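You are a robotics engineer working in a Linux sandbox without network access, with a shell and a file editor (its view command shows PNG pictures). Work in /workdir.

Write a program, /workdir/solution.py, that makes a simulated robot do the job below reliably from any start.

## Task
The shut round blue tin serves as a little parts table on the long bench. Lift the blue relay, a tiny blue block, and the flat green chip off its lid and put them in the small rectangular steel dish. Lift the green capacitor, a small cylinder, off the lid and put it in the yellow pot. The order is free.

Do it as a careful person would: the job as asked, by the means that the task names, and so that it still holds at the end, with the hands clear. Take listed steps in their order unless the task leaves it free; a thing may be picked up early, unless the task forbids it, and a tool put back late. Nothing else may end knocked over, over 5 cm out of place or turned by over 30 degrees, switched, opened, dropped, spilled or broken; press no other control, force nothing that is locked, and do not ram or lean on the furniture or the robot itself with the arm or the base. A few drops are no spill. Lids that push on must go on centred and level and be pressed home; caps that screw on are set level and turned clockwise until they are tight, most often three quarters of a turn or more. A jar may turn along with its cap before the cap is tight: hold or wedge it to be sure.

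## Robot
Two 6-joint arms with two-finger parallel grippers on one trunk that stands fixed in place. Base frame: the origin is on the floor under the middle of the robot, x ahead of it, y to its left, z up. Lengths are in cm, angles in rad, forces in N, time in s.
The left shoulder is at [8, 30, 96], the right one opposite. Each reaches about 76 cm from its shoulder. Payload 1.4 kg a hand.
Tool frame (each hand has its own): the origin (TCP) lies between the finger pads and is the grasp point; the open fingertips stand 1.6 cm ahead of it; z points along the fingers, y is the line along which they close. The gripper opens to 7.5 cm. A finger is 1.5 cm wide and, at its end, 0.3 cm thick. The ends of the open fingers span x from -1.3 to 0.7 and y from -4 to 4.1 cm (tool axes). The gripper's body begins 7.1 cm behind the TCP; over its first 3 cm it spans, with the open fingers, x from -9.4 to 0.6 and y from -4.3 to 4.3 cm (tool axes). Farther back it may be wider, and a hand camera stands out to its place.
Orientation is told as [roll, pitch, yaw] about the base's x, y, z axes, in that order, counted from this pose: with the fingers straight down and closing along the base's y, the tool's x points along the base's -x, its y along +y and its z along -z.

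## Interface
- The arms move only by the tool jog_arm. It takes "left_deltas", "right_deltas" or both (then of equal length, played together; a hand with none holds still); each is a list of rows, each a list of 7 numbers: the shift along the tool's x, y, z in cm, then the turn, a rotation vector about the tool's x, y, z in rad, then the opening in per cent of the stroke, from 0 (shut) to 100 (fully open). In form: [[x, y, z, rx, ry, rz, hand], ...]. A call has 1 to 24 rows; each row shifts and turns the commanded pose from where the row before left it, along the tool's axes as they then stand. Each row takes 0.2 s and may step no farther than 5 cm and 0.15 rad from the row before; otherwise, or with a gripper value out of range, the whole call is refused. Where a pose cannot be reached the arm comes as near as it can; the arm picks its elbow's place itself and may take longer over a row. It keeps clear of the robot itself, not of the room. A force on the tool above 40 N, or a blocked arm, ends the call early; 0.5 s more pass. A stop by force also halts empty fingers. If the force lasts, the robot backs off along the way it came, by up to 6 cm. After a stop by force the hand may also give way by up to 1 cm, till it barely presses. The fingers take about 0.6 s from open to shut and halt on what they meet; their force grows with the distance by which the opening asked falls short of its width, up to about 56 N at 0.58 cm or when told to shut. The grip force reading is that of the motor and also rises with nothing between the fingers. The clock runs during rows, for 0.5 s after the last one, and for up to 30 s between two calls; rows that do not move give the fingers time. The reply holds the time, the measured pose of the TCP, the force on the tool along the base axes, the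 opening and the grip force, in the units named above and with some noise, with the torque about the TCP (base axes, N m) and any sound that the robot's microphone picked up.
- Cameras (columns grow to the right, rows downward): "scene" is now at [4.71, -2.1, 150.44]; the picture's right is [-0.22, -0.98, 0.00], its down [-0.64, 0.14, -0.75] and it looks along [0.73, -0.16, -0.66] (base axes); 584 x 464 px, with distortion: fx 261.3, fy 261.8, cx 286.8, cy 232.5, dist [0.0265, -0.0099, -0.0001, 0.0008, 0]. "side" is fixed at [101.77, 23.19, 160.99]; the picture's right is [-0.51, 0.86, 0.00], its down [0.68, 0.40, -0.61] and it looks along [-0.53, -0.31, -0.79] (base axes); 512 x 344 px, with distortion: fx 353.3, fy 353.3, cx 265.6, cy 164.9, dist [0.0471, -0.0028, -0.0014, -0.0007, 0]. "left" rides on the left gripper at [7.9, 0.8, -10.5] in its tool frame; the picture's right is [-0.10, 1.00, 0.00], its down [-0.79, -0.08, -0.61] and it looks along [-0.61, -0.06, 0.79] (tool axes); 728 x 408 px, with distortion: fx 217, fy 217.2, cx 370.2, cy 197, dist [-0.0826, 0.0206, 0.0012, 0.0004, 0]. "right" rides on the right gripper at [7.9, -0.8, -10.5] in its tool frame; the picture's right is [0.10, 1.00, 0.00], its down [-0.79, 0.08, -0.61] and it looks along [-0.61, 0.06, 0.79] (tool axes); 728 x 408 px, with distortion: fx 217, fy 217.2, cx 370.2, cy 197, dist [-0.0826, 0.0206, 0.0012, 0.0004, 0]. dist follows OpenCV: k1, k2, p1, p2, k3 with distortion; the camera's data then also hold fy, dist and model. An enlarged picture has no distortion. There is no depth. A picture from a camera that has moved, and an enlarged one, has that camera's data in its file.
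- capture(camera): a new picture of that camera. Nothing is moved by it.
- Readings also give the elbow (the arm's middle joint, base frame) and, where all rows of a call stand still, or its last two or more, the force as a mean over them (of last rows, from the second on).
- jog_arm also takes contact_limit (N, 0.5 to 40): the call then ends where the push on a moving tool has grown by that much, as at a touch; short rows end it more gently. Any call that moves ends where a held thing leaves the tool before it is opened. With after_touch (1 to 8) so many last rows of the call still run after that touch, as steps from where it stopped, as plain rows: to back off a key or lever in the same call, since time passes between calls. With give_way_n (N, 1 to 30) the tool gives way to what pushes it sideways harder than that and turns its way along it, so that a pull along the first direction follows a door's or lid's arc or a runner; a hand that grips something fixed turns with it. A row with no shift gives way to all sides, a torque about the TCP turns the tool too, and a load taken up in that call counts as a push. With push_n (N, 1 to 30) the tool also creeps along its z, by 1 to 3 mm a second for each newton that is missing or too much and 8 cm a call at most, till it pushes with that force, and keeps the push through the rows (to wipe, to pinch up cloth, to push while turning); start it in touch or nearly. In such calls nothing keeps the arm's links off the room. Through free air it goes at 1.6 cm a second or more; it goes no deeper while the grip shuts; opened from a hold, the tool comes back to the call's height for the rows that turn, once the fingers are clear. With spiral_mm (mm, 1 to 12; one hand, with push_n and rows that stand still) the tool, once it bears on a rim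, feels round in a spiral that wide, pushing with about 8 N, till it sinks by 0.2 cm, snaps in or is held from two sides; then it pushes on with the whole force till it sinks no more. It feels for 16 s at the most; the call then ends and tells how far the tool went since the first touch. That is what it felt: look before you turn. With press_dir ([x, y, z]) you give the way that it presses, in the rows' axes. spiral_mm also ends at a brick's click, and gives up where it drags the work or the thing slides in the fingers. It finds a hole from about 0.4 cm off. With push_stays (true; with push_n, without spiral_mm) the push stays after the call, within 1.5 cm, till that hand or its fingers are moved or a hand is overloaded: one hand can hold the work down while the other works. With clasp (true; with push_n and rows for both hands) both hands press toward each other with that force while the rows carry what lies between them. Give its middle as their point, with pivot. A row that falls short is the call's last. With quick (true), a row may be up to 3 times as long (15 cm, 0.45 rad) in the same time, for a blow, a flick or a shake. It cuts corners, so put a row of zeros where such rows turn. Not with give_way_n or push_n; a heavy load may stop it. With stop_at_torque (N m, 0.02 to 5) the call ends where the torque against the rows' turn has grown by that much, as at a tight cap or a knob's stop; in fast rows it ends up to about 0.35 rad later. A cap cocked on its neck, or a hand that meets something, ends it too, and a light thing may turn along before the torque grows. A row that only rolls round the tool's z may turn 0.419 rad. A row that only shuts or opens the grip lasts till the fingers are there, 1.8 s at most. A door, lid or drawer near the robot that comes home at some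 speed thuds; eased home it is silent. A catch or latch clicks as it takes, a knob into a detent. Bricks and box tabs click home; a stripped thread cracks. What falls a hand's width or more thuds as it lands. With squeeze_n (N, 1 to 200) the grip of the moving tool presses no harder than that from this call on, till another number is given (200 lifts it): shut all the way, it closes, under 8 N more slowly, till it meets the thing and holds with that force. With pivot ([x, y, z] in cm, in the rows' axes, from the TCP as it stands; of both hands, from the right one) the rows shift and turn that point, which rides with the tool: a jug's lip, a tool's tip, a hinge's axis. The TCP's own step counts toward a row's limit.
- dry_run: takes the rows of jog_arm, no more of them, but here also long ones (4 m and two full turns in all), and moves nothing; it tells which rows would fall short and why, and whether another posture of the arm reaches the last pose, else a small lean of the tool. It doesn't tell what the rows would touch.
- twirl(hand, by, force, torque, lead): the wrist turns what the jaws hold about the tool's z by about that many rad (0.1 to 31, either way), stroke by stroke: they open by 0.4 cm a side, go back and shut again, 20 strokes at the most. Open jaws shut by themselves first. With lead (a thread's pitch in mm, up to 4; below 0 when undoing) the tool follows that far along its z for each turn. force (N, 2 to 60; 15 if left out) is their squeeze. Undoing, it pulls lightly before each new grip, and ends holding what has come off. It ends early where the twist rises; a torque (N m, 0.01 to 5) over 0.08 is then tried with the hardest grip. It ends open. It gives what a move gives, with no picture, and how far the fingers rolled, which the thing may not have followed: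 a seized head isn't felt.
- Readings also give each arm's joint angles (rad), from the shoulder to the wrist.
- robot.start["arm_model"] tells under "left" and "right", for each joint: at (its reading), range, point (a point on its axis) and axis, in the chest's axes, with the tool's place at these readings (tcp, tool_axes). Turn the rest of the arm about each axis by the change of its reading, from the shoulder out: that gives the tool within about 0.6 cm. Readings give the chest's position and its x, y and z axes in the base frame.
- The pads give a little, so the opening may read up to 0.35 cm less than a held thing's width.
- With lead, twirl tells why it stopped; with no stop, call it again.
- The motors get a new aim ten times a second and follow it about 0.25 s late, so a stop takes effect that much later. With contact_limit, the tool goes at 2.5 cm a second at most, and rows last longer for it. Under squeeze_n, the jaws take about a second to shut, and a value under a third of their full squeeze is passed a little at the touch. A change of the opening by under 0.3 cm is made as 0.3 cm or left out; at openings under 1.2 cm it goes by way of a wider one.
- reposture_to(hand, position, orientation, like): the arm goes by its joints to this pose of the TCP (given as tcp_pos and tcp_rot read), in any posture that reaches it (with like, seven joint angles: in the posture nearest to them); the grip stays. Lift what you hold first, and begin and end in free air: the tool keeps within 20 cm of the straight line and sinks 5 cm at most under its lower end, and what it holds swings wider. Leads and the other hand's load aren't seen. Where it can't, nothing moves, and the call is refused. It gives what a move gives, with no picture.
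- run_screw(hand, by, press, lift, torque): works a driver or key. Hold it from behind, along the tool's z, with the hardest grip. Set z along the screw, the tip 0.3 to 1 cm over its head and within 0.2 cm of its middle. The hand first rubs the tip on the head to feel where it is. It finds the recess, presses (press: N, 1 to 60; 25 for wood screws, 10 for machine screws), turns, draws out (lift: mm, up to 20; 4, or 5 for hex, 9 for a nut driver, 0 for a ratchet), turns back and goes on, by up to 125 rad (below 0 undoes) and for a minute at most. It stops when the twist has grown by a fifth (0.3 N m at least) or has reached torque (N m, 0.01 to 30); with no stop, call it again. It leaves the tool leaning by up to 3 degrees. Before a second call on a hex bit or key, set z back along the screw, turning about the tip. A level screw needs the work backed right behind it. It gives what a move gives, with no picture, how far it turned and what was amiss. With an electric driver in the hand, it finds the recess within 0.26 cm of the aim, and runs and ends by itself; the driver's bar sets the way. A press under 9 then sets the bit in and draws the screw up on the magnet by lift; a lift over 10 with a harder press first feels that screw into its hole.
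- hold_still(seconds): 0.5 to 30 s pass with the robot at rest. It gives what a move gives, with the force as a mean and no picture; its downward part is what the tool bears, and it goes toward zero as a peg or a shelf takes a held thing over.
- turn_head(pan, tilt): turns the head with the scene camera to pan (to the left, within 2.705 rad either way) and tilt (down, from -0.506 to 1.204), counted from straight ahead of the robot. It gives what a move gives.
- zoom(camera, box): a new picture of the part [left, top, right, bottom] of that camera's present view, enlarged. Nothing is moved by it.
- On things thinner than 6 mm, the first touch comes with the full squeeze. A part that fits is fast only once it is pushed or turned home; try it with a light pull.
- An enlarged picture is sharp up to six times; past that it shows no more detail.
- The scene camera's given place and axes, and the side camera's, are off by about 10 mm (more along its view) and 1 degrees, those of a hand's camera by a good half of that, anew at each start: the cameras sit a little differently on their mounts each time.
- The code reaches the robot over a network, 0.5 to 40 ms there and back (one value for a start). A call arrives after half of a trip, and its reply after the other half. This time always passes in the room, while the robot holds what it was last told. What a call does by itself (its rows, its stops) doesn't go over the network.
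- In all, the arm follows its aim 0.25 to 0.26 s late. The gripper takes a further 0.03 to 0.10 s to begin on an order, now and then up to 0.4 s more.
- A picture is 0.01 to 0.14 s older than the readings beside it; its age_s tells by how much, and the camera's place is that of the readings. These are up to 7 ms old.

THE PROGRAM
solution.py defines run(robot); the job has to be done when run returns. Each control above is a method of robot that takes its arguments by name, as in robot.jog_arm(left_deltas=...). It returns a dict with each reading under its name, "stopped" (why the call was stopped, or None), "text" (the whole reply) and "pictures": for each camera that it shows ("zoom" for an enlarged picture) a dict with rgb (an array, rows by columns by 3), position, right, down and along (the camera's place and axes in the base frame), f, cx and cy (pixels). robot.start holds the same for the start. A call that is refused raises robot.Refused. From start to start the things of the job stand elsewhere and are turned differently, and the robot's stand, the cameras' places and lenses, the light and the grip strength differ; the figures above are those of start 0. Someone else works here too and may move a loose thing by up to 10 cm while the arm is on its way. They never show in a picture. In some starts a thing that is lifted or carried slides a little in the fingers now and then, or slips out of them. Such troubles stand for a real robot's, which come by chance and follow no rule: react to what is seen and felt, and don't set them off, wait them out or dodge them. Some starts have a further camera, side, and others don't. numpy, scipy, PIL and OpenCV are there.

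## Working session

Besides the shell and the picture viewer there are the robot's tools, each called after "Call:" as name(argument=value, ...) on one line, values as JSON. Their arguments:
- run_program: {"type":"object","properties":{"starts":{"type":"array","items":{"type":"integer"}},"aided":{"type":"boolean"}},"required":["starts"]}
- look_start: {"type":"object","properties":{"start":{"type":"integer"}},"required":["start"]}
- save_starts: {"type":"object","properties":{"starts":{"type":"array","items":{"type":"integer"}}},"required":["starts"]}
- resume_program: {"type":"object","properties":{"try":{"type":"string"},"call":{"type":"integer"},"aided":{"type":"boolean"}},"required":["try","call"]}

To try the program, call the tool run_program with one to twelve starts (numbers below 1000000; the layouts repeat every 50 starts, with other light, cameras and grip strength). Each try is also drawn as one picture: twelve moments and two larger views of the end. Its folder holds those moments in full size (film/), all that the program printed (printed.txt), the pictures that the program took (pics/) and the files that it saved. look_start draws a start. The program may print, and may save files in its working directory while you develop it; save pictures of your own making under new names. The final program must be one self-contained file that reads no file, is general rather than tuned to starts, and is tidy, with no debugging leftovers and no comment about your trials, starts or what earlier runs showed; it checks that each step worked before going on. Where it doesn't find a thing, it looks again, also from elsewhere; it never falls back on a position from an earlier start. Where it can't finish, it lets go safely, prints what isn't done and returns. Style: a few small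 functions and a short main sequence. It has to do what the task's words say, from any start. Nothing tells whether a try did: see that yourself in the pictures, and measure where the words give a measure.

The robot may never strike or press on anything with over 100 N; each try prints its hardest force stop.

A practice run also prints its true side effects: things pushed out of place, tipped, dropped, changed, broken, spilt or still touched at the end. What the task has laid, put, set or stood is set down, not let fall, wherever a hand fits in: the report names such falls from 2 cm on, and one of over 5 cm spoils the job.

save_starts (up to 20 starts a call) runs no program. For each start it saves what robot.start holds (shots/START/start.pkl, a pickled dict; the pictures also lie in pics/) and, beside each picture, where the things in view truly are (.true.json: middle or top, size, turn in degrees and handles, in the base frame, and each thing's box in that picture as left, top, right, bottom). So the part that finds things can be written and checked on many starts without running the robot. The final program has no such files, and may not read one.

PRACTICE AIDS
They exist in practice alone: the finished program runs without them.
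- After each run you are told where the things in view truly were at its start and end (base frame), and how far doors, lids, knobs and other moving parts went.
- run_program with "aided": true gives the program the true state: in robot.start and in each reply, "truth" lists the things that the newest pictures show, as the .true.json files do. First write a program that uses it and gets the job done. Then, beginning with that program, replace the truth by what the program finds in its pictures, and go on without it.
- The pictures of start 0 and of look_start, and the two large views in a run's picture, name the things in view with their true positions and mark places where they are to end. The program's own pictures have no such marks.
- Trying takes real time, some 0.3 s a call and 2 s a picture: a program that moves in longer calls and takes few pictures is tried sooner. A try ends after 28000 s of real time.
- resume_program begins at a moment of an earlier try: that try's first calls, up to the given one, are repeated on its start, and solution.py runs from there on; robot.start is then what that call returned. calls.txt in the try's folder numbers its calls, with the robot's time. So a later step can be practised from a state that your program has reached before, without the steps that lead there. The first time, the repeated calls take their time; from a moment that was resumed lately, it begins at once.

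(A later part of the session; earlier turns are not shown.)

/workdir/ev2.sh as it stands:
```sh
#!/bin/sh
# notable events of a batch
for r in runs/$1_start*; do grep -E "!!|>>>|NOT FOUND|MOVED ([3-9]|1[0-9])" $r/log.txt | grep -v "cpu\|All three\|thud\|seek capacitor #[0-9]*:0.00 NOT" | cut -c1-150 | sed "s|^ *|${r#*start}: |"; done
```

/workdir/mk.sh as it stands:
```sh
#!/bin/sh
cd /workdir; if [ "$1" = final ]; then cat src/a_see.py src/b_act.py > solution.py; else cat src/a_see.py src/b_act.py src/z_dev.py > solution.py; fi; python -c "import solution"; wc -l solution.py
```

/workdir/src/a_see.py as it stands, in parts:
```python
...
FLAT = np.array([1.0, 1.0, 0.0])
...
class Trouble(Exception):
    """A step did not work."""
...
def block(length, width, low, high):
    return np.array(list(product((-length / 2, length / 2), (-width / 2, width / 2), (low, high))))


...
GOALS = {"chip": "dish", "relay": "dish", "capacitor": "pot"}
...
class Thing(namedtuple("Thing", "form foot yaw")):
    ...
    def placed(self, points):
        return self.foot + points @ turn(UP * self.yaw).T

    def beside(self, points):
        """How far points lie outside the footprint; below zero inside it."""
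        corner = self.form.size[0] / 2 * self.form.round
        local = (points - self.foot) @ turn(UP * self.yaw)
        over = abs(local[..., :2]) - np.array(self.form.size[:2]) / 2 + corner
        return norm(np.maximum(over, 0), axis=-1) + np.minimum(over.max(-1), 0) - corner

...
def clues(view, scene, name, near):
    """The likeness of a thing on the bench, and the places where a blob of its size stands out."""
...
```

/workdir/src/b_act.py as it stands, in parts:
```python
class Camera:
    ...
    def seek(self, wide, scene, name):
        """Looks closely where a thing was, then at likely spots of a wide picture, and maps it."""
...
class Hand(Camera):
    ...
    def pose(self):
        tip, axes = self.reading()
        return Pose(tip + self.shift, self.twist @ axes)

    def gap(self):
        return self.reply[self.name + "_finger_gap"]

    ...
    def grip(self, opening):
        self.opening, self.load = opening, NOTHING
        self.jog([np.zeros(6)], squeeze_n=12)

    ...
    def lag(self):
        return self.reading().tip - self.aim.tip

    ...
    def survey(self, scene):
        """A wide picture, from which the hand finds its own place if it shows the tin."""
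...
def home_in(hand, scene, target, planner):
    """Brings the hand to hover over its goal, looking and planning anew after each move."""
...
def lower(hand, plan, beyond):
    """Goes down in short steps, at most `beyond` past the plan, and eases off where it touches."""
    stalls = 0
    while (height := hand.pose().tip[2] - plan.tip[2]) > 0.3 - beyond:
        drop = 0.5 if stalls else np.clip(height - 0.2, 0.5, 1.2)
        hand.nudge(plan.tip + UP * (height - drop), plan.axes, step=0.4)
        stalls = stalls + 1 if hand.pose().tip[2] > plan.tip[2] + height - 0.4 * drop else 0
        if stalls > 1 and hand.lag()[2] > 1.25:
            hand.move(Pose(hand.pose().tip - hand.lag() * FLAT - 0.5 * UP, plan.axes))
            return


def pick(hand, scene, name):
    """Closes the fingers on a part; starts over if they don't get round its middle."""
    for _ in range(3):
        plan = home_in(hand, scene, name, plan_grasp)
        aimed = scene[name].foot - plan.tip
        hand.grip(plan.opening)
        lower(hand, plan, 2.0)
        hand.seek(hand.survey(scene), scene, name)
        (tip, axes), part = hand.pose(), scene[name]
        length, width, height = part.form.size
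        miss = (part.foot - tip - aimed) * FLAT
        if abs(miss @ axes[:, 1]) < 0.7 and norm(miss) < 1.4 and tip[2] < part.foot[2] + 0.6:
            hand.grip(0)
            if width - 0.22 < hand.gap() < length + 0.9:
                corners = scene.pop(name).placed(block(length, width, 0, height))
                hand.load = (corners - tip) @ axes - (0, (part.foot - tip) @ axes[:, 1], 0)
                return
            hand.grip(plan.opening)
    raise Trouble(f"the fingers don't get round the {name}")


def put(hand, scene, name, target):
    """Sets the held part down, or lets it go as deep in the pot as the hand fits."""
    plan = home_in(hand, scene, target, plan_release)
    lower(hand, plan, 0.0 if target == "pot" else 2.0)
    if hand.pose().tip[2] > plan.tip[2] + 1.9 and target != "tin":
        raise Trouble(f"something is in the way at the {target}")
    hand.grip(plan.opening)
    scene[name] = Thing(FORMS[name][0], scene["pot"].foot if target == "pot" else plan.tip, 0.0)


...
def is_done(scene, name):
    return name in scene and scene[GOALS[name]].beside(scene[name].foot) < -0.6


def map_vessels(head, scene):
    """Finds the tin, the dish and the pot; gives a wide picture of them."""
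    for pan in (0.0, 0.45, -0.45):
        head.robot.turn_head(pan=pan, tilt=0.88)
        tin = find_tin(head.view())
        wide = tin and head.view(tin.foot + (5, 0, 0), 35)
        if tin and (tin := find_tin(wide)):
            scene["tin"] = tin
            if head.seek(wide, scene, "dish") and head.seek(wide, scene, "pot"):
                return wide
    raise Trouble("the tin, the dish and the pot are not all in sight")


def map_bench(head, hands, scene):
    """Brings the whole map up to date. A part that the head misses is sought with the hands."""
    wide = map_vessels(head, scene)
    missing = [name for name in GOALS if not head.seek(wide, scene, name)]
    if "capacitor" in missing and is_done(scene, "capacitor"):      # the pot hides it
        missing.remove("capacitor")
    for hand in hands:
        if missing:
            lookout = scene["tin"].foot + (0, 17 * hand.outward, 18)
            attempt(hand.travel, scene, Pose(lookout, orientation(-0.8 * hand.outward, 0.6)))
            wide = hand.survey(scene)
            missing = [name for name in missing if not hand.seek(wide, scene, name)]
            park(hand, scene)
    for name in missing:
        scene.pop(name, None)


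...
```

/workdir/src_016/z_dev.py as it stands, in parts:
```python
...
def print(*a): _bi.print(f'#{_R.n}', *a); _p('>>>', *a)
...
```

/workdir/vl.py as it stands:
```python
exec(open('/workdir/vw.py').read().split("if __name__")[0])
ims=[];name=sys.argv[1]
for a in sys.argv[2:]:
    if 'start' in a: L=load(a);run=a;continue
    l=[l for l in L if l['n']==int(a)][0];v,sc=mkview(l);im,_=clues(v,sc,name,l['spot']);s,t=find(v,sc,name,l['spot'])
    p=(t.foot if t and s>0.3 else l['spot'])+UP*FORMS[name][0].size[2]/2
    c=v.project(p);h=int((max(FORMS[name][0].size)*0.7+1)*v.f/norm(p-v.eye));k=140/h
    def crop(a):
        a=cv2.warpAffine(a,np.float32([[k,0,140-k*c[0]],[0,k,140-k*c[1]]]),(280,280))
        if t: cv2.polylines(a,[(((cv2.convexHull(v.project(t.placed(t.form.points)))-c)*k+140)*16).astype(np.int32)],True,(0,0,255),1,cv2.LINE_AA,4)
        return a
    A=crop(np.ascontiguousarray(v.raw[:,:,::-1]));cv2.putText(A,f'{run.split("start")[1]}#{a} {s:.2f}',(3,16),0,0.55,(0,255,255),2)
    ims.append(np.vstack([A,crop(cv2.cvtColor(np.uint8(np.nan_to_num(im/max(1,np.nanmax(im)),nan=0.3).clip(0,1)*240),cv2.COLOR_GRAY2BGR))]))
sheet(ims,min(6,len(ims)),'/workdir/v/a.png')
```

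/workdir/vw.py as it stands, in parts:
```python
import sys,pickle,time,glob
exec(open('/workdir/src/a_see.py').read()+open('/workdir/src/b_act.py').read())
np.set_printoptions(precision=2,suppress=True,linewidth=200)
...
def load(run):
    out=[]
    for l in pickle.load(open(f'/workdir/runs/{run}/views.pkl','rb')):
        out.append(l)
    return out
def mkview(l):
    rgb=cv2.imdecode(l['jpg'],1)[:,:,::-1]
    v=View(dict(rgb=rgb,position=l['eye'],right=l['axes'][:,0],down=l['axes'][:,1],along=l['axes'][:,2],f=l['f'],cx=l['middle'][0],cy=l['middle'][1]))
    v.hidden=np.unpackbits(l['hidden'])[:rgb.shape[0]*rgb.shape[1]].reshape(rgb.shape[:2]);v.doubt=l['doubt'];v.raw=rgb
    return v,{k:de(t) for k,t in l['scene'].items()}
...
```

```bash
cd /workdir && python - <<'E'
def sub(path, pairs):
    s = open(path).read()
    for a, b in pairs:
        assert s.count(a) == 1, a
        s = s.replace(a, b)
    open(path, 'w').write(s)
sub('src/b_act.py', [
('''        if stalls > 1 and hand.lag()[2] > 1.25:
''', '''        if stalls and hand.lag()[2] > (2.0 if stalls == 1 else 1.25):
'''),
('''def map_vessels(head, scene):
''', '''def is_tucked_away(wide, scene, name):
    """Whether a part was put in the pot, which hides it, or in the dish, where its colour shows."""
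    spots = clues(wide, scene, name, scene["tin"].foot)[1]
    shows = any(scene[GOALS[name]].beside(spot) < 0 for spot in spots)
    return is_done(scene, name) and (shows or GOALS[name] == "pot")


def map_vessels(head, scene):
'''),
('''    missing = [name for name in GOALS if not head.seek(wide, scene, name)]
    if "capacitor" in missing and is_done(scene, "capacitor"):      # the pot hides it
        missing.remove("capacitor")
''', '''    missing = [name for name in GOALS
               if not head.seek(wide, scene, name) and not is_tucked_away(wide, scene, name)]
'''),
])
E
./mk.sh; python - <<'E'
exec(open('/workdir/vw.py').read().split("if __name__")[0])
L=load('022_start161')
for l in L:
    if l['n'] in (112,164):
        v,sc=mkview(l);print(l['n'],[round(float(sc['dish'].beside(s)),1) for s in clues(v,sc,'chip',sc['tin'].foot)[1]])
E
```

```text
862 solution.py
112 [-3.3]
164 [-2.4]
```

Call:
run_program(starts=[161,170,171,172,173,174,175,176,177,178,179,211], aided=true)

```text
start 161: the program ran to its end; ended at 139 s after 155 calls; force stops 0; side effects: none; picture: runs/023_start161/film.png
truly, at the start (base frame, cm): bulged capacitor middle [50.9, -8.9, 88.2], turned 180.0 degrees; yellow pot middle [66.3, -20.5, 83.0], turned -159.0 degrees; relay middle [48.7, -1.0, 87.8], turned -180.0 degrees; screw dish middle [53.4, 12.8, 78.9], turned -22.0 degrees; memory chip middle [55.0, 2.8, 87.3], turned -180.0 degrees; lid middle [55.0, -4.0, 86.8], turned -180.0 degrees; biscuit tin middle [55.0, -4.0, 82.2], turned -180.0 degrees; power board middle [74.0, -53.0, 81.3], turned -87.0 degrees
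truly, at the end (base frame, cm): bulged capacitor middle [67.9, -20.6, 79.8], turned 169.0 degrees; yellow pot middle [66.8, -20.5, 83.0], turned -158.0 degrees; relay middle [55.3, 11.0, 79.3], turned 141.0 degrees; screw dish middle [53.6, 12.7, 78.9], turned -22.0 degrees; memory chip middle [52.7, 13.4, 78.7], turned 176.0 degrees; lid middle [55.2, -4.1, 86.8], turned 180.0 degrees; biscuit tin middle [55.2, -4.1, 82.2], turned -180.0 degrees
#155 All three parts are in place.
#155 cpu 13 s

start 170: the program ran to its end; ended at 140 s after 157 calls; force stops 0; side effects: none; picture: runs/023_start170/film.png
truly, at the start (base frame, cm): bulged capacitor middle [50.9, -3.9, 88.2], turned 180.0 degrees; yellow pot middle [63.8, -17.8, 83.0], turned -49.0 degrees; relay middle [48.7, 4.0, 87.8], turned -180.0 degrees; screw dish middle [57.9, 22.7, 78.9], turned -106.0 degrees; memory chip middle [55.0, 7.8, 87.3], turned -180.0 degrees; lid middle [55.0, 1.0, 86.8], turned -180.0 degrees; biscuit tin middle [55.0, 1.0, 82.2], turned -180.0 degrees; power board middle [74.0, -48.0, 81.3], turned -87.0 degrees; timing board middle [63.0, -66.0, 80.6], turned -85.0 degrees
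truly, at the end (base frame, cm): bulged capacitor middle [64.2, -17.8, 79.2], turned -48.0 degrees; yellow pot middle [64.0, -17.9, 83.0], turned -49.0 degrees; relay middle [57.8, 20.5, 79.3], turned 168.0 degrees; screw dish middle [57.9, 22.7, 78.9], turned -106.0 degrees; memory chip middle [57.6, 24.2, 78.7], turned -164.0 degrees; lid middle [55.0, 1.0, 86.8], turned 180.0 degrees
#157 All three parts are in place.
#157 cpu 13 s

start 171: the program ran to its end; ended at 140 s after 152 calls; force stops 0; side effects: none; picture: runs/023_start171/film.png
truly, at the start (base frame, cm): bulged capacitor middle [45.9, -3.9, 88.2], turned 180.0 degrees; yellow pot middle [62.7, -17.1, 83.0], turned -84.0 degrees; relay middle [43.7, 4.0, 87.8], turned -180.0 degrees; screw dish middle [62.5, 20.2, 78.9], turned 73.0 degrees; memory chip middle [50.0, 7.8, 87.3], turned -180.0 degrees; lid middle [50.0, 1.0, 86.8], turned -180.0 degrees; biscuit tin middle [50.0, 1.0, 82.2], turned -180.0 degrees; power board middle [69.0, -48.0, 81.3], turned -87.0 degrees; timing board middle [58.0, -66.0, 80.6], turned -85.0 degrees
truly, at the end (base frame, cm): bulged capacitor middle [62.0, -17.5, 79.2], turned 103.0 degrees; yellow pot middle [63.0, -17.1, 83.0], turned -84.0 degrees; relay middle [63.0, 22.4, 79.3], turned 170.0 degrees; screw dish middle [62.6, 20.1, 78.9], turned 72.0 degrees; memory chip middle [62.2, 18.5, 78.7], turned 159.0 degrees; lid middle [50.0, 1.0, 86.8], turned 180.0 degrees; biscuit tin middle [50.0, 1.0, 82.2], turned 180.0 degrees; power board middle [69.0, -48.0, 81.3], turned -87.0 degrees
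#152 All three parts are in place.
#152 cpu 13 s

start 172: the program ran to its end; ended at 142 s after 160 calls; force stops 0; side effects: none; picture: runs/023_start172/film.png
truly, at the start (base frame, cm): bulged capacitor middle [50.9, -8.9, 88.2], turned 180.0 degrees; yellow pot middle [58.1, -27.3, 83.0], turned -76.0 degrees; relay middle [48.7, -1.0, 87.8], turned -180.0 degrees; screw dish middle [61.3, 13.5, 78.9], turned -174.0 degrees; memory chip middle [55.0, 2.8, 87.3], turned -180.0 degrees; lid middle [55.0, -4.0, 86.8], turned -180.0 degrees; biscuit tin middle [55.0, -4.0, 82.2], turned -180.0 degrees; power board middle [74.0, -53.0, 81.3], turned -87.0 degrees
truly, at the end (base frame, cm): bulged capacitor middle [57.9, -26.2, 79.2], turned 93.0 degrees; yellow pot middle [58.2, -27.3, 83.0], turned -76.0 degrees; relay middle [62.9, 13.8, 79.3], turned 180.0 degrees; screw dish middle [61.4, 13.5, 78.9], turned -174.0 degrees; memory chip middle [59.7, 13.8, 78.7], turned -172.0 degrees; lid middle [55.0, -4.0, 86.8], turned 180.0 degrees; biscuit tin middle [55.0, -4.0, 82.2], turned 180.0 degrees
#160 All three parts are in place.
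#160 cpu 13 s

start 173: the program ran to its end; ended at 141 s after 162 calls; force stops 0; side effects: none; picture: runs/023_start173/film.png
truly, at the start (base frame, cm): bulged capacitor middle [45.9, -3.9, 88.2], turned 180.0 degrees; yellow pot middle [56.3, -17.8, 83.0], turned 8.0 degrees; relay middle [43.7, 4.0, 87.8], turned -180.0 degrees; screw dish middle [51.8, 23.2, 78.9], turned 15.0 degrees; memory chip middle [50.0, 7.8, 87.3], turned -180.0 degrees; lid middle [50.0, 1.0, 86.8], turned -180.0 degrees; biscuit tin middle [50.0, 1.0, 82.2], turned -180.0 degrees; power board middle [69.0, -48.0, 81.3], turned -87.0 degrees; timing board middle [58.0, -66.0, 80.6], turned -85.0 degrees
truly, at the end (base frame, cm): bulged capacitor middle [56.5, -19.4, 79.4], turned -144.0 degrees; yellow pot middle [56.4, -17.8, 83.0], turned 8.0 degrees; relay middle [53.4, 23.7, 79.3], turned -167.0 degrees; screw dish middle [51.8, 23.2, 78.9], turned 15.0 degrees; memory chip middle [49.8, 22.6, 78.7], turned -168.0 degrees; lid middle [50.0, 1.0, 86.8], turned 180.0 degrees; biscuit tin middle [50.0, 1.0, 82.2], turned 180.0 degrees; power board middle [69.0, -48.0, 81.3], turned -87.0 degrees
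#162 All three parts are in place.
#162 cpu 14 s

start 174: the program ran to its end; ended at 135 s after 150 calls; force stops 0; side effects: none; picture: runs/023_start174/film.png
truly, at the start (base frame, cm): bulged capacitor middle [50.9, -3.9, 88.2], turned 180.0 degrees; yellow pot middle [58.5, -23.4, 83.0], turned 129.0 degrees; relay middle [48.7, 4.0, 87.8], turned -180.0 degrees; screw dish middle [50.6, 22.0, 78.9], turned 160.0 degrees; memory chip middle [55.0, 7.8, 87.3], turned -180.0 degrees; lid middle [55.0, 1.0, 86.8], turned -180.0 degrees; biscuit tin middle [55.0, 1.0, 82.2], turned -180.0 degrees; power board middle [74.0, -48.0, 81.3], turned -87.0 degrees; timing board middle [63.0, -66.0, 80.6], turned -85.0 degrees
truly, at the end (base frame, cm): bulged capacitor middle [58.3, -23.8, 79.8], turned -179.0 degrees; yellow pot middle [58.5, -23.4, 83.0], turned 129.0 degrees; relay middle [52.7, 22.2, 79.3], turned 178.0 degrees; screw dish middle [50.7, 22.0, 78.9], turned 160.0 degrees; memory chip middle [49.6, 22.5, 78.7], turned 179.0 degrees; lid middle [55.0, 1.0, 86.8], turned 180.0 degrees
#150 All three parts are in place.
#150 cpu 12 s

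start 175: the program ran to its end; ended at 140 s after 161 calls; force stops 0; side effects: none; picture: runs/023_start175/film.png
truly, at the start (base frame, cm): bulged capacitor middle [50.9, -8.9, 88.2], turned 180.0 degrees; yellow pot middle [54.5, -29.7, 83.0], turned -101.0 degrees; relay middle [48.7, -1.0, 87.8], turned -180.0 degrees; screw dish middle [58.0, 15.5, 78.9], turned -106.0 degrees; memory chip middle [55.0, 2.8, 87.3], turned -180.0 degrees; lid middle [55.0, -4.0, 86.8], turned -180.0 degrees; biscuit tin middle [55.0, -4.0, 82.2], turned -180.0 degrees; power board middle [74.0, -53.0, 81.3], turned -87.0 degrees
truly, at the end (base frame, cm): bulged capacitor middle [53.4, -29.7, 79.2], turned -168.0 degrees; yellow pot middle [54.5, -29.7, 83.0], turned -101.0 degrees; relay middle [57.4, 13.6, 79.3], turned 163.0 degrees; screw dish middle [58.3, 15.5, 78.9], turned -107.0 degrees; memory chip middle [59.1, 17.0, 78.7], turned 172.0 degrees; lid middle [55.1, -4.0, 86.8], turned 180.0 degrees; biscuit tin middle [55.1, -4.0, 82.2], turned 180.0 degrees
#161 All three parts are in place.
#161 cpu 14 s

start 176: the program ran to its end; ended at 140 s after 151 calls; force stops 0; side effects: none; picture: runs/023_start176/film.png
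truly, at the start (base frame, cm): bulged capacitor middle [50.9, -3.9, 88.2], turned 180.0 degrees; yellow pot middle [66.3, -21.0, 83.0], turned -18.0 degrees; relay middle [48.7, 4.0, 87.8], turned -180.0 degrees; screw dish middle [61.3, 22.9, 78.9], turned 39.0 degrees; memory chip middle [55.0, 7.8, 87.3], turned -180.0 degrees; lid middle [55.0, 1.0, 86.8], turned -180.0 degrees; biscuit tin middle [55.0, 1.0, 82.2], turned -180.0 degrees; power board middle [74.0, -48.0, 81.3], turned -87.0 degrees; timing board middle [63.0, -66.0, 80.6], turned -85.0 degrees
truly, at the end (base frame, cm): bulged capacitor middle [65.4, -21.0, 79.2], turned 165.0 degrees; yellow pot middle [66.5, -21.0, 83.0], turned -17.0 degrees; relay middle [63.7, 23.4, 79.3], turned -173.0 degrees; screw dish middle [61.5, 22.9, 78.9], turned 39.0 degrees; memory chip middle [60.5, 22.2, 78.7], turned -164.0 degrees; lid middle [55.0, 1.0, 86.8], turned 180.0 degrees
#151 All three parts are in place.
#151 cpu 11 s

start 177: the program ran to its end; ended at 180 s after 224 calls; force stops 0; side effects: none; picture: runs/023_start177/film.png
truly, at the start (base frame, cm): bulged capacitor middle [45.9, -8.9, 88.2], turned 180.0 degrees; yellow pot middle [57.5, -21.4, 83.0], turned -7.0 degrees; relay middle [43.7, -1.0, 87.8], turned -180.0 degrees; screw dish middle [52.9, 19.3, 78.9], turned -27.0 degrees; memory chip middle [50.0, 2.8, 87.3], turned -180.0 degrees; lid middle [50.0, -4.0, 86.8], turned -180.0 degrees; biscuit tin middle [50.0, -4.0, 82.2], turned -180.0 degrees; power board middle [69.0, -53.0, 81.3], turned -87.0 degrees
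truly, at the end (base frame, cm): bulged capacitor middle [57.6, -21.1, 79.2], turned 106.0 degrees; yellow pot middle [57.3, -21.6, 83.0], turned -7.0 degrees; relay middle [54.8, 18.3, 79.3], turned 157.0 degrees; screw dish middle [53.1, 19.3, 78.9], turned -27.0 degrees; memory chip middle [51.9, 20.1, 78.7], turned 176.0 degrees; lid middle [50.0, -4.0, 86.8], turned 180.0 degrees; biscuit tin middle [50.0, -4.0, 82.2], turned 180.0 degrees
#224 All three parts are in place.
#224 cpu 26 s

start 178: the program ran to its end; ended at 142 s after 156 calls; force stops 0; side effects: none; picture: runs/023_start178/film.png
truly, at the start (base frame, cm): bulged capacitor middle [50.9, -3.9, 88.2], turned 180.0 degrees; yellow pot middle [67.4, -24.9, 83.0], turned -88.0 degrees; relay middle [48.7, 4.0, 87.8], turned -180.0 degrees; screw dish middle [63.9, 17.1, 78.9], turned -175.0 degrees; memory chip middle [55.0, 7.8, 87.3], turned -180.0 degrees; lid middle [55.0, 1.0, 86.8], turned -180.0 degrees; biscuit tin middle [55.0, 1.0, 82.2], turned -180.0 degrees; power board middle [74.0, -48.0, 81.3], turned -87.0 degrees; timing board middle [63.0, -66.0, 80.6], turned -85.0 degrees
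truly, at the end (base frame, cm): bulged capacitor middle [68.3, -25.0, 79.2], turned 50.0 degrees; yellow pot middle [67.9, -24.9, 83.0], turned -88.0 degrees; relay middle [61.7, 17.0, 79.3], turned 180.0 degrees; screw dish middle [64.3, 17.0, 78.9], turned -175.0 degrees; memory chip middle [66.0, 17.2, 78.7], turned 180.0 degrees; lid middle [55.2, 1.0, 86.8], turned 180.0 degrees
#156 All three parts are in place.
#156 cpu 12 s

start 179: the program ran to its end; ended at 140 s after 161 calls; force stops 0; side effects: none; picture: runs/023_start179/film.png
truly, at the start (base frame, cm): bulged capacitor middle [50.9, -3.9, 88.2], turned 180.0 degrees; yellow pot middle [68.9, -17.0, 83.0], turned 31.0 degrees; relay middle [48.7, 4.0, 87.8], turned -180.0 degrees; screw dish middle [63.5, 18.7, 78.9], turned -7.0 degrees; memory chip middle [55.0, 7.8, 87.3], turned -180.0 degrees; lid middle [55.0, 1.0, 86.8], turned -180.0 degrees; biscuit tin middle [55.0, 1.0, 82.2], turned -180.0 degrees; power board middle [74.0, -48.0, 81.3], turned -87.0 degrees; timing board middle [63.0, -66.0, 80.6], turned -85.0 degrees
truly, at the end (base frame, cm): bulged capacitor middle [68.9, -16.3, 79.2], turned 134.0 degrees; yellow pot middle [69.3, -17.1, 83.0], turned 32.0 degrees; relay middle [65.7, 17.2, 79.3], turned 169.0 degrees; screw dish middle [63.5, 18.7, 78.9], turned -7.0 degrees; memory chip middle [62.0, 18.8, 78.7], turned 180.0 degrees; lid middle [55.0, 1.0, 86.8], turned 180.0 degrees
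#161 All three parts are in place.
#161 cpu 12 s

start 211: the program ran to its end; ended at 142 s after 157 calls; force stops 0; side effects: none; picture: runs/023_start211/film.png
truly, at the start (base frame, cm): bulged capacitor middle [50.9, -8.9, 88.2], turned 180.0 degrees; yellow pot middle [66.3, -20.5, 83.0], turned -159.0 degrees; relay middle [48.7, -1.0, 87.8], turned -180.0 degrees; screw dish middle [53.4, 12.8, 78.9], turned -22.0 degrees; memory chip middle [55.0, 2.8, 87.3], turned -180.0 degrees; lid middle [55.0, -4.0, 86.8], turned -180.0 degrees; biscuit tin middle [55.0, -4.0, 82.2], turned -180.0 degrees; power board middle [74.0, -53.0, 81.3], turned -87.0 degrees
truly, at the end (base frame, cm): bulged capacitor middle [67.0, -20.9, 79.2], turned 103.0 degrees; yellow pot middle [66.8, -20.5, 83.0], turned -158.0 degrees; relay middle [55.0, 11.1, 79.3], turned 144.0 degrees; screw dish middle [53.6, 12.8, 78.9], turned -22.0 degrees; memory chip middle [52.5, 13.6, 78.7], turned 171.0 degrees; lid middle [55.3, -4.1, 86.8], turned 180.0 degrees; biscuit tin middle [55.3, -4.1, 82.2], turned 180.0 degrees
#157 All three parts are in place.
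#157 cpu 13 s
```

```bash
cd /workdir && ./ev2.sh 023 | head -20; grep -B4 "TRUTH.*biscuit" runs/023_start211/log.txt | cut -c1-170; echo; grep "home_in\|MAP\|seek.*#.*#\|grip" runs/023_start177/log.txt | cut -c1-130 | head -50
```

```text
170: seek chip #32:0.97 foot [52.    6.65 87.14] dz 0.06 yaw 6 h 0.9 MOVED 3.1
177: seek relay #31:0.90 foot [44.06 -6.56 87.1 ] dz 0.14 yaw 4 h 1.95 MOVED 5.7
177: seek capacitor #32:0.43 #33:0.43 #34:0.42 #35:0.42 NOT FOUND
177: seek relay #74:0.21 #75:0.32 #76:0.21 #77:0.17 #78:0.02 NOT FOUND
177: seek relay #82:0.30 #83:0.30 #84:0.29 #85:0.31 #86:0.16 NOT FOUND
177: seek relay #102:0.27 #103:0.26 #104:0.27 #105:0.17 #106:0.25 NOT FOUND
177: seek relay #110:0.29 #111:0.29 #112:0.28 #113:0.29 #114:0.21 NOT FOUND
177: seek relay #129:0.27 #130:0.31 #131:0.30 #132:0.26 #133:0.16 NOT FOUND
177: seek relay #137:0.28 #138:0.28 #139:0.26 #140:0.27 #141:0.28 NOT FOUND
178: seek relay #28:0.93 foot [49.07  0.08 86.23] dz -0.04 yaw -2 h 1.95 MOVED 4.0
178: seek capacitor #156:0.41 NOT FOUND
179: seek relay #77:0.93 foot [54.19  9.9  85.65] dz -0.09 yaw -0 h 1.95 MOVED 7.1
      plan [46.89 -0.11 85.89] head 4 tilt 34 open 3.5 room 1.00 slack 5.2 (0.0s)
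   #78 grip 3.55 -> gap 3.52 force 0.1 tip moved [-0.01  0.   -0.02]
      TRUTH #84 bulged capacitor [50.9, -8.9, 88.2] -> [51.2, -9.0, 88.2] yaw 180.0 tilt 4
      TRUTH #84 relay [48.7, -1.0, 87.8] -> [49.0, -1.1, 87.8] yaw -180.0 tilt 4
      TRUTH #84 biscuit tin [55.0, -4.0, 82.2] -> [55.3, -4.1, 82.2] yaw -180.0 tilt 0

#14 MAP
 home_in left chip
      seek capacitor #32:0.43 #33:0.43 #34:0.42 #35:0.42 NOT FOUND
   #36 grip 4.20 -> gap 4.21 force 0.0 tip moved [-0.01  0.01 -0.  ]
   #45 grip 0.00 -> gap 2.16 force 12.9 tip moved [-0.04 -0.01 -0.04]
 home_in left dish
   #60 grip 2.93 -> gap 2.94 force 0.0 tip moved [-0.1   0.   -0.05]
#61 MAP
 home_in right capacitor
      seek relay #74:0.21 #75:0.32 #76:0.21 #77:0.17 #78:0.02 NOT FOUND
      seek relay #82:0.30 #83:0.30 #84:0.29 #85:0.31 #86:0.16 NOT FOUND
   #87 grip 4.10 -> gap 4.10 force 0.0 tip moved [-0.01  0.   -0.02]
      seek capacitor #96:0.49 #97:0.47 #98:0.58 foot [44.07 -7.04 87.17] dz 0.24 yaw -0 h 2.8 MOVED 1.8
 home_in right capacitor
      seek relay #102:0.27 #103:0.26 #104:0.27 #105:0.17 #106:0.25 NOT FOUND
      seek relay #110:0.29 #111:0.29 #112:0.28 #113:0.29 #114:0.21 NOT FOUND
   #115 grip 4.10 -> gap 4.10 force 0.0 tip moved [-0.01 -0.   -0.02]
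      seek capacitor #124:0.53 #125:0.57 foot [44.1  -7.01 86.82] dz -0.12 yaw 0 h 2.8 MOVED 1.8
 home_in right capacitor
      seek relay #129:0.27 #130:0.31 #131:0.30 #132:0.26 #133:0.16 NOT FOUND
      seek relay #137:0.28 #138:0.28 #139:0.26 #140:0.27 #141:0.28 NOT FOUND
   #142 grip 4.10 -> gap 4.10 force 0.0 tip moved [-0.    0.01  0.  ]
      seek capacitor #152:0.63 #153:0.64 #154:0.64 foot [44.41 -7.75 86.78] dz -0.14 yaw 0 h 2.8 MOVED 1.0
   #155 grip 0.00 -> gap 1.46 force 12.5 tip moved [ 0.32 -0.02  0.01]
 home_in right pot
   #167 grip 2.26 -> gap 2.27 force 0.1 tip moved [-0.   -0.03 -0.02]
#168 MAP
 home_in left relay
   #183 grip 3.55 -> gap 3.54 force 0.0 tip moved [ 0.05 -0.05  0.03]
   #194 grip 0.00 -> gap 1.57 force 14.2 tip moved [ 0.09  0.06 -0.08]
 home_in left dish
   #215 grip 2.37 -> gap 2.35 force 0.1 tip moved [-0.76  0.18 -0.45]
#216 MAP
```

```bash
cd /workdir && awk '/#61 MAP/{f=1} /#102/{f=0} f' runs/023_start177/log.txt | cut -c1-150; grep TRUTH runs/023_start177/log.txt | head -12 | cut -c1-120; python vl.py capacitor 023_start177 32 81 96 98 125 153
```

```text
#61 MAP
      seek dish #65:0.99 foot [51.83 19.56 78.19] dz 0.01 yaw 152 h 1.8 MOVED 1.7
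      seek pot #66:0.91 foot [ 56.14 -21.3   78.13] dz -0.05 yaw -0 h 10
      seek chip #67:0.82 foot [50.88 20.44 78.22] dz 0.04 yaw -4 h 0.9 MOVED 2.6
      seek relay #68:0.78 foot [43.88 -6.3  87.09] dz 0.14 yaw 3 h 1.95
      seek capacitor #69:0.63 foot [44.89 -8.84 86.84] dz -0.05 yaw 0 h 2.8
      tin [48.87 -3.84 78.18]
 home_in right capacitor
      plan [44.92 -9.04 86.84] head 100 tilt 38 open 3.5 room 1.00 slack 8.1 (0.1s)
   #72 level 0.91 tip [ 45.26 -16.85  93.64] lag [ 0.03 -0.23  0.15] shift [-0.91 -0.66  0.3 ] tw [-1.93  2.25] gap 3.51
      seek capacitor #73:0.91 foot [44.78 -8.42 86.99] dz 0.08 yaw -0 h 2.8
      seek relay #74:0.21 #75:0.32 #76:0.21 #77:0.17 #78:0.02 NOT FOUND
      plan [44.88 -8.69 86.99] head 110 tilt 34 open 4.1 room 1.05 slack 6.3 (0.1s)
   #80 level 0.85 tip [44.8  -8.74 91.61] lag [-0.04  0.08  0.57] shift [-0.95 -0.79  0.06] tw [-1.75  1.55] gap 4.10
      seek capacitor #81:0.86 foot [44.76 -8.71 86.94] dz 0.04 yaw 0 h 2.8
      seek relay #82:0.30 #83:0.30 #84:0.29 #85:0.31 #86:0.16 NOT FOUND
      plan [44.86 -8.98 86.94] head 110 tilt 34 open 4.1 room 1.03 slack 5.8 (0.1s)
   #87 grip 4.10 -> gap 4.10 force 0.0 tip moved [-0.01  0.   -0.02]
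      lower #94: 3.69/0.78 2.29/0.58 1.14/0.63 0.28/0.71 0.26/1.19 0.20/1.63 0.28/0.58 end [-0.    0.08  0.28] Fmax 8.7
   #95 level 0.73 tip [44.76 -8.69 87.14] lag [0.3  0.46 0.58] shift [-1.04 -0.57 -0.02] tw [-2.33  1.04] gap 4.10
      seek capacitor #96:0.49 #97:0.47 #98:0.58 foot [44.07 -7.04 87.17] dz 0.24 yaw -0 h 2.8 MOVED 1.8
 home_in right capacitor
      plan [44.14 -7.4  87.17] head 100 tilt 30 open 4.1 room 0.57 slack 8.2 (0.1s)
   #100 level 0.92 tip [ 44.98 -12.1   92.98] lag [ 0.    0.24 -0.39] shift [-1.11 -0.39  0.17] tw [-2.16  1.87] gap 4.10
      seek capacitor #101:0.90 foot [44.77 -8.45 86.97] dz 0.06 yaw -0 h 2.8 MOVED 1.6
      TRUTH #28 relay [43.7, -1.0, 87.8] -> [44.9, -6.5, 87.9] yaw -176.0 tilt 4
      TRUTH #46 memory chip [50.0, 2.8, 87.3] -> [50.4, 18.1, 92.8] yaw 177.0 tilt 2
      TRUTH #49 memory chip [50.4, 18.1, 92.8] -> [51.2, 19.8, 84.0] yaw 176.0 tilt 2
      TRUTH #60 memory chip [51.2, 19.8, 84.0] -> [51.8, 20.1, 78.7] yaw 177.0 tilt 0
      TRUTH #155 relay [44.9, -6.5, 87.9] -> [44.4, -6.5, 87.9] yaw 171.0 tilt 4
      TRUTH #156 bulged capacitor [45.9, -8.9, 88.2] -> [53.7, -24.0, 94.3] yaw 121.0 tilt 8
      TRUTH #167 bulged capacitor [53.7, -24.0, 94.3] -> [57.6, -21.3, 79.2] yaw 106.0 tilt 90
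      TRUTH #167 yellow pot [57.5, -21.4, 83.0] -> [57.3, -21.6, 83.0] yaw -7.0 tilt 0
      TRUTH #194 relay [44.4, -6.5, 87.9] -> [44.2, -6.2, 87.9] yaw 167.0 tilt 4
      TRUTH #195 relay [44.2, -6.2, 87.9] -> [46.3, 22.8, 93.4] yaw 147.0 tilt 23
      TRUTH #199 relay [46.3, 22.8, 93.4] -> [54.9, 19.3, 85.4] yaw 156.0 tilt 25
      TRUTH #213 screw dish [52.9, 19.3, 78.9] -> [53.2, 19.3, 78.9] yaw -27.0 tilt 0
```

View /workdir/v/a.png

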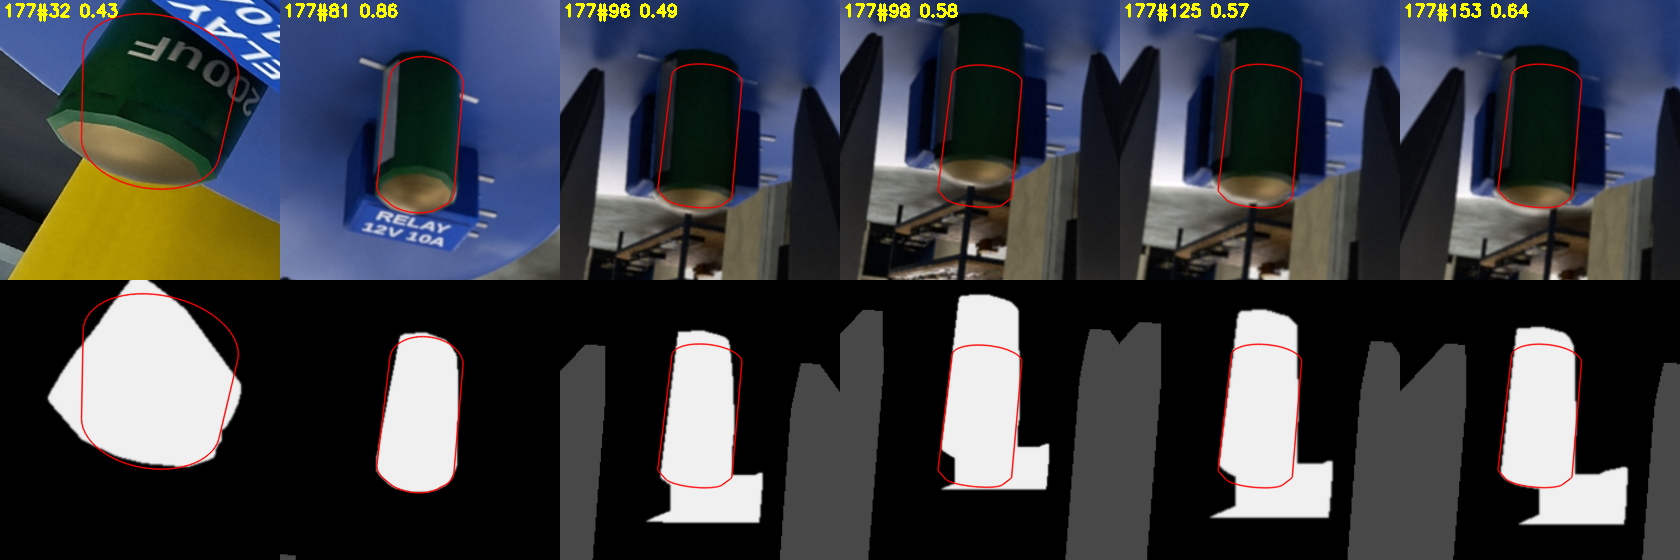

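```bash
cd /workdir && python - <<'E'
s=open('src/b_act.py').read()
a=s.index('def pick(');b=s.index('def put(')
s=s[:a]+'''def pick(hand, scene, name):
    """Closes the fingers on a part; starts over if they don't get round its middle."""
    for _ in range(3):
        plan = home_in(hand, scene, name, plan_grasp)
        part = scene[name]
        length, width, height = part.form.size
        hand.grip(plan.opening)
        lower(hand, plan, 2.0)
        hand.seek(hand.survey(scene), scene, name)      # from so low, only sure sideways
        tip, axes = hand.pose()
        miss = (scene[name].foot - part.foot + plan.tip - tip) * FLAT
        if abs(miss @ axes[:, 1]) < 0.7 and norm(miss) < 2.2 and tip[2] < part.foot[2] + 0.6:
            hand.grip(0)
            if width - 0.22 < hand.gap() < length + 0.9:
                corners = part.placed(block(length, width, 0, height))
                hand.load = (corners - tip) @ axes - (0, (part.foot - tip) @ axes[:, 1], 0)
                del scene[name]
                return
            hand.grip(plan.opening)
    raise Trouble(f"the fingers don't get round the {name}")


'''+s[b:]
open('src/b_act.py','w').write(s)
E
./mk.sh
```

```text
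863 solution.py
```

Call:
run_program(starts=[177,118,200,201,202,203,204,205,206,207], aided=true)

```text
start 177: the program ran to its end; ended at 136 s after 151 calls; force stops 0; side effects: none; picture: runs/024_start177/film.png
truly, at the start (base frame, cm): bulged capacitor middle [45.9, -8.9, 88.2], turned 180.0 degrees; yellow pot middle [57.5, -21.4, 83.0], turned -7.0 degrees; relay middle [43.7, -1.0, 87.8], turned -180.0 degrees; screw dish middle [52.9, 19.3, 78.9], turned -27.0 degrees; memory chip middle [50.0, 2.8, 87.3], turned -180.0 degrees; lid middle [50.0, -4.0, 86.8], turned -180.0 degrees; biscuit tin middle [50.0, -4.0, 82.2], turned -180.0 degrees; power board middle [69.0, -53.0, 81.3], turned -87.0 degrees
truly, at the end (base frame, cm): bulged capacitor middle [57.5, -19.9, 79.8], turned 84.0 degrees; yellow pot middle [57.5, -21.4, 83.0], turned -7.0 degrees; relay middle [55.1, 18.3, 79.3], turned 157.0 degrees; screw dish middle [53.1, 19.2, 78.9], turned -27.0 degrees; memory chip middle [52.2, 20.0, 78.7], turned 175.0 degrees; lid middle [50.0, -4.0, 86.8], turned 180.0 degrees; biscuit tin middle [50.0, -4.0, 82.2], turned 180.0 degrees
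#151 All three parts are in place.
#151 cpu 12 s

start 118: the program ran to its end; ended at 149 s after 173 calls; force stops 0; side effects: none; picture: runs/024_start118/film.png
truly, at the start (base frame, cm): bulged capacitor middle [50.9, -3.9, 88.2], turned 180.0 degrees; yellow pot middle [74.2, -23.6, 83.0], turned -153.0 degrees; relay middle [48.7, 4.0, 87.8], turned -180.0 degrees; screw dish middle [64.9, 23.0, 78.9], turned -102.0 degrees; memory chip middle [55.0, 7.8, 87.3], turned -180.0 degrees; lid middle [55.0, 1.0, 86.8], turned -180.0 degrees; biscuit tin middle [55.0, 1.0, 82.2], turned -180.0 degrees; power board middle [74.0, -48.0, 81.3], turned -87.0 degrees; timing board middle [63.0, -66.0, 80.6], turned -85.0 degrees
truly, at the end (base frame, cm): bulged capacitor middle [75.5, -24.0, 79.2], turned -46.0 degrees; yellow pot middle [74.5, -23.6, 83.0], turned -153.0 degrees; relay middle [65.6, 25.1, 79.3], turned 176.0 degrees; screw dish middle [65.2, 23.0, 78.9], turned -103.0 degrees; memory chip middle [65.3, 21.4, 78.7], turned 166.0 degrees; lid middle [55.1, 1.0, 86.8], turned 180.0 degrees
#173 All three parts are in place.
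#173 cpu 12 s

start 200: the program ran to its end; ended at 146 s after 162 calls; force stops 0; side effects: none; picture: runs/024_start200/film.png
truly, at the start (base frame, cm): bulged capacitor middle [50.9, -3.9, 88.2], turned 180.0 degrees; yellow pot middle [67.0, -23.4, 83.0], turned -103.0 degrees; relay middle [48.7, 4.0, 87.8], turned -180.0 degrees; screw dish middle [67.1, 19.5, 78.9], turned -65.0 degrees; memory chip middle [55.0, 7.8, 87.3], turned -180.0 degrees; lid middle [55.0, 1.0, 86.8], turned -180.0 degrees; biscuit tin middle [55.0, 1.0, 82.2], turned -180.0 degrees; power board middle [74.0, -48.0, 81.3], turned -87.0 degrees; timing board middle [63.0, -66.0, 80.6], turned -85.0 degrees
truly, at the end (base frame, cm): bulged capacitor middle [68.2, -22.3, 79.2], turned -146.0 degrees; yellow pot middle [67.5, -23.4, 83.0], turned -102.0 degrees; relay middle [66.0, 21.8, 79.3], turned -152.0 degrees; screw dish middle [67.5, 19.5, 78.9], turned -66.0 degrees; memory chip middle [68.4, 18.0, 78.7], turned -178.0 degrees; lid middle [55.0, 1.0, 86.8], turned 180.0 degrees
#162 All three parts are in place.
#162 cpu 11 s

start 201: the program ran to its end; ended at 142 s after 163 calls; force stops 0; side effects: none; picture: runs/024_start201/film.png
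truly, at the start (base frame, cm): bulged capacitor middle [50.9, -3.9, 88.2], turned 180.0 degrees; yellow pot middle [63.9, -16.5, 83.0], turned 38.0 degrees; relay middle [48.7, 4.0, 87.8], turned -180.0 degrees; screw dish middle [64.6, 24.6, 78.9], turned -84.0 degrees; memory chip middle [55.0, 7.8, 87.3], turned -180.0 degrees; lid middle [55.0, 1.0, 86.8], turned -180.0 degrees; biscuit tin middle [55.0, 1.0, 82.2], turned -180.0 degrees; power board middle [74.0, -48.0, 81.3], turned -87.0 degrees; timing board middle [63.0, -66.0, 80.6], turned -85.0 degrees
truly, at the end (base frame, cm): bulged capacitor middle [65.7, -17.2, 79.2], turned -48.0 degrees; yellow pot middle [64.3, -16.5, 83.0], turned 39.0 degrees; relay middle [63.8, 26.9, 79.3], turned -172.0 degrees; screw dish middle [64.9, 24.6, 78.9], turned -84.0 degrees; memory chip middle [65.3, 23.0, 78.7], turned -177.0 degrees; lid middle [55.0, 1.0, 86.8], turned 180.0 degrees
#163 All three parts are in place.
#163 cpu 12 s

start 202: the program ran to its end; ended at 142 s after 160 calls; force stops 0; side effects: none; picture: runs/024_start202/film.png
truly, at the start (base frame, cm): bulged capacitor middle [45.9, -8.9, 88.2], turned 180.0 degrees; yellow pot middle [68.2, -23.1, 83.0], turned -30.0 degrees; relay middle [43.7, -1.0, 87.8], turned -180.0 degrees; screw dish middle [48.4, 14.0, 78.9], turned 159.0 degrees; memory chip middle [50.0, 2.8, 87.3], turned -180.0 degrees; lid middle [50.0, -4.0, 86.8], turned -180.0 degrees; biscuit tin middle [50.0, -4.0, 82.2], turned -180.0 degrees; power board middle [69.0, -53.0, 81.3], turned -87.0 degrees
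truly, at the end (base frame, cm): bulged capacitor middle [68.8, -24.9, 79.8], turned 130.0 degrees; yellow pot middle [68.6, -23.2, 83.0], turned -29.0 degrees; relay middle [50.6, 14.0, 79.3], turned 167.0 degrees; screw dish middle [48.5, 13.7, 78.9], turned 159.0 degrees; memory chip middle [47.1, 14.3, 78.7], turned 179.0 degrees; lid middle [50.0, -4.0, 86.8], turned 180.0 degrees; biscuit tin middle [50.0, -4.0, 82.2], turned 180.0 degrees
#160 All three parts are in place.
#160 cpu 13 s

start 203: the program ran to its end; ended at 145 s after 153 calls; force stops 0; side effects: none; picture: runs/024_start203/film.png
truly, at the start (base frame, cm): bulged capacitor middle [50.9, -8.9, 88.2], turned 180.0 degrees; yellow pot middle [71.9, -25.1, 83.0], turned -152.0 degrees; relay middle [48.7, -1.0, 87.8], turned -180.0 degrees; screw dish middle [61.6, 20.3, 78.9], turned 23.0 degrees; memory chip middle [55.0, 2.8, 87.3], turned -180.0 degrees; lid middle [55.0, -4.0, 86.8], turned -180.0 degrees; biscuit tin middle [55.0, -4.0, 82.2], turned -180.0 degrees; power board middle [74.0, -53.0, 81.3], turned -87.0 degrees
truly, at the end (base frame, cm): bulged capacitor middle [70.6, -25.0, 79.2], turned -20.0 degrees; yellow pot middle [71.9, -25.2, 83.0], turned -152.0 degrees; relay middle [63.4, 21.3, 79.3], turned -162.0 degrees; screw dish middle [62.0, 20.3, 78.9], turned 23.0 degrees; memory chip middle [59.9, 19.8, 78.7], turned -163.0 degrees; lid middle [55.1, -4.0, 86.8], turned 180.0 degrees; biscuit tin middle [55.1, -4.0, 82.2], turned 180.0 degrees
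#153 All three parts are in place.
#153 cpu 10 s

start 204: the program ran to its end; ended at 147 s after 157 calls; force stops 0; side effects: none; picture: runs/024_start204/film.png
truly, at the start (base frame, cm): bulged capacitor middle [50.9, -8.9, 88.2], turned 180.0 degrees; yellow pot middle [74.3, -22.7, 83.0], turned -107.0 degrees; relay middle [48.7, -1.0, 87.8], turned -180.0 degrees; screw dish middle [68.3, 19.4, 78.9], turned 90.0 degrees; memory chip middle [55.0, 2.8, 87.3], turned -180.0 degrees; lid middle [55.0, -4.0, 86.8], turned -180.0 degrees; biscuit tin middle [55.0, -4.0, 82.2], turned -180.0 degrees; power board middle [74.0, -53.0, 81.3], turned -87.0 degrees
truly, at the end (base frame, cm): bulged capacitor middle [75.4, -23.2, 79.2], turned -38.0 degrees; yellow pot middle [74.3, -22.7, 83.0], turned -106.0 degrees; relay middle [68.4, 21.5, 79.3], turned -172.0 degrees; screw dish middle [68.6, 19.3, 78.9], turned 89.0 degrees; memory chip middle [69.0, 17.6, 78.7], turned 169.0 degrees; lid middle [55.0, -4.0, 86.8], turned 180.0 degrees; biscuit tin middle [55.0, -4.0, 82.2], turned 180.0 degrees
#157 All three parts are in place.
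#157 cpu 9 s

start 205: the program ran to its end; ended at 139 s after 157 calls; force stops 0; side effects: none; picture: runs/024_start205/film.png
truly, at the start (base frame, cm): bulged capacitor middle [50.9, -3.9, 88.2], turned 180.0 degrees; yellow pot middle [72.3, -13.1, 83.0], turned 150.0 degrees; relay middle [48.7, 4.0, 87.8], turned -180.0 degrees; screw dish middle [60.9, 22.6, 78.9], turned 29.0 degrees; memory chip middle [55.0, 7.8, 87.3], turned -180.0 degrees; lid middle [55.0, 1.0, 86.8], turned -180.0 degrees; biscuit tin middle [55.0, 1.0, 82.2], turned -180.0 degrees; power board middle [74.0, -48.0, 81.3], turned -87.0 degrees; timing board middle [63.0, -66.0, 80.6], turned -85.0 degrees
truly, at the end (base frame, cm): bulged capacitor middle [71.5, -12.9, 79.2], turned 114.0 degrees; yellow pot middle [72.4, -13.2, 83.0], turned 150.0 degrees; relay middle [62.6, 23.9, 79.3], turned -150.0 degrees; screw dish middle [61.2, 22.6, 78.9], turned 29.0 degrees; memory chip middle [59.9, 21.9, 78.7], turned -170.0 degrees; lid middle [55.1, 1.0, 86.8], turned 180.0 degrees
#157 All three parts are in place.
#157 cpu 12 s

start 206: the program ran to its end; ended at 146 s after 162 calls; force stops 0; side effects: none; picture: runs/024_start206/film.png
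truly, at the start (base frame, cm): bulged capacitor middle [50.9, -8.9, 88.2], turned 180.0 degrees; yellow pot middle [71.1, -21.3, 83.0], turned 140.0 degrees; relay middle [48.7, -1.0, 87.8], turned -180.0 degrees; screw dish middle [63.1, 20.2, 78.9], turned -27.0 degrees; memory chip middle [55.0, 2.8, 87.3], turned -180.0 degrees; lid middle [55.0, -4.0, 86.8], turned -180.0 degrees; biscuit tin middle [55.0, -4.0, 82.2], turned -180.0 degrees; power board middle [74.0, -53.0, 81.3], turned -87.0 degrees
truly, at the end (base frame, cm): bulged capacitor middle [71.1, -22.5, 79.2], turned 91.0 degrees; yellow pot middle [71.1, -21.3, 83.0], turned 140.0 degrees; relay middle [64.5, 18.1, 79.3], turned 154.0 degrees; screw dish middle [63.4, 20.2, 78.9], turned -27.0 degrees; memory chip middle [62.1, 20.8, 78.7], turned 171.0 degrees; lid middle [55.0, -4.0, 86.8], turned 180.0 degrees; biscuit tin middle [55.0, -4.0, 82.2], turned 180.0 degrees
#162 All three parts are in place.
#162 cpu 11 s

start 207: the program ran to its end; ended at 135 s after 149 calls; force stops 0; side effects: none; picture: runs/024_start207/film.png
truly, at the start (base frame, cm): bulged capacitor middle [45.9, -3.9, 88.2], turned 180.0 degrees; yellow pot middle [60.2, -24.3, 83.0], turned -120.0 degrees; relay middle [43.7, 4.0, 87.8], turned -180.0 degrees; screw dish middle [52.8, 17.3, 78.9], turned 177.0 degrees; memory chip middle [50.0, 7.8, 87.3], turned -180.0 degrees; lid middle [50.0, 1.0, 86.8], turned -180.0 degrees; biscuit tin middle [50.0, 1.0, 82.2], turned -180.0 degrees; power board middle [69.0, -48.0, 81.3], turned -87.0 degrees; timing board middle [58.0, -66.0, 80.6], turned -85.0 degrees
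truly, at the end (base frame, cm): bulged capacitor middle [60.3, -22.8, 79.2], turned 107.0 degrees; yellow pot middle [60.6, -24.3, 83.0], turned -120.0 degrees; relay middle [54.7, 17.3, 79.3], turned 178.0 degrees; screw dish middle [52.8, 17.3, 78.9], turned 177.0 degrees; memory chip middle [50.8, 17.5, 78.7], turned 178.0 degrees; lid middle [50.0, 1.0, 86.8], turned 180.0 degrees; biscuit tin middle [50.0, 1.0, 82.2], turned -180.0 degrees; power board middle [69.0, -48.0, 81.3], turned -87.0 degrees
#149 All three parts are in place.
#149 cpu 12 s
```

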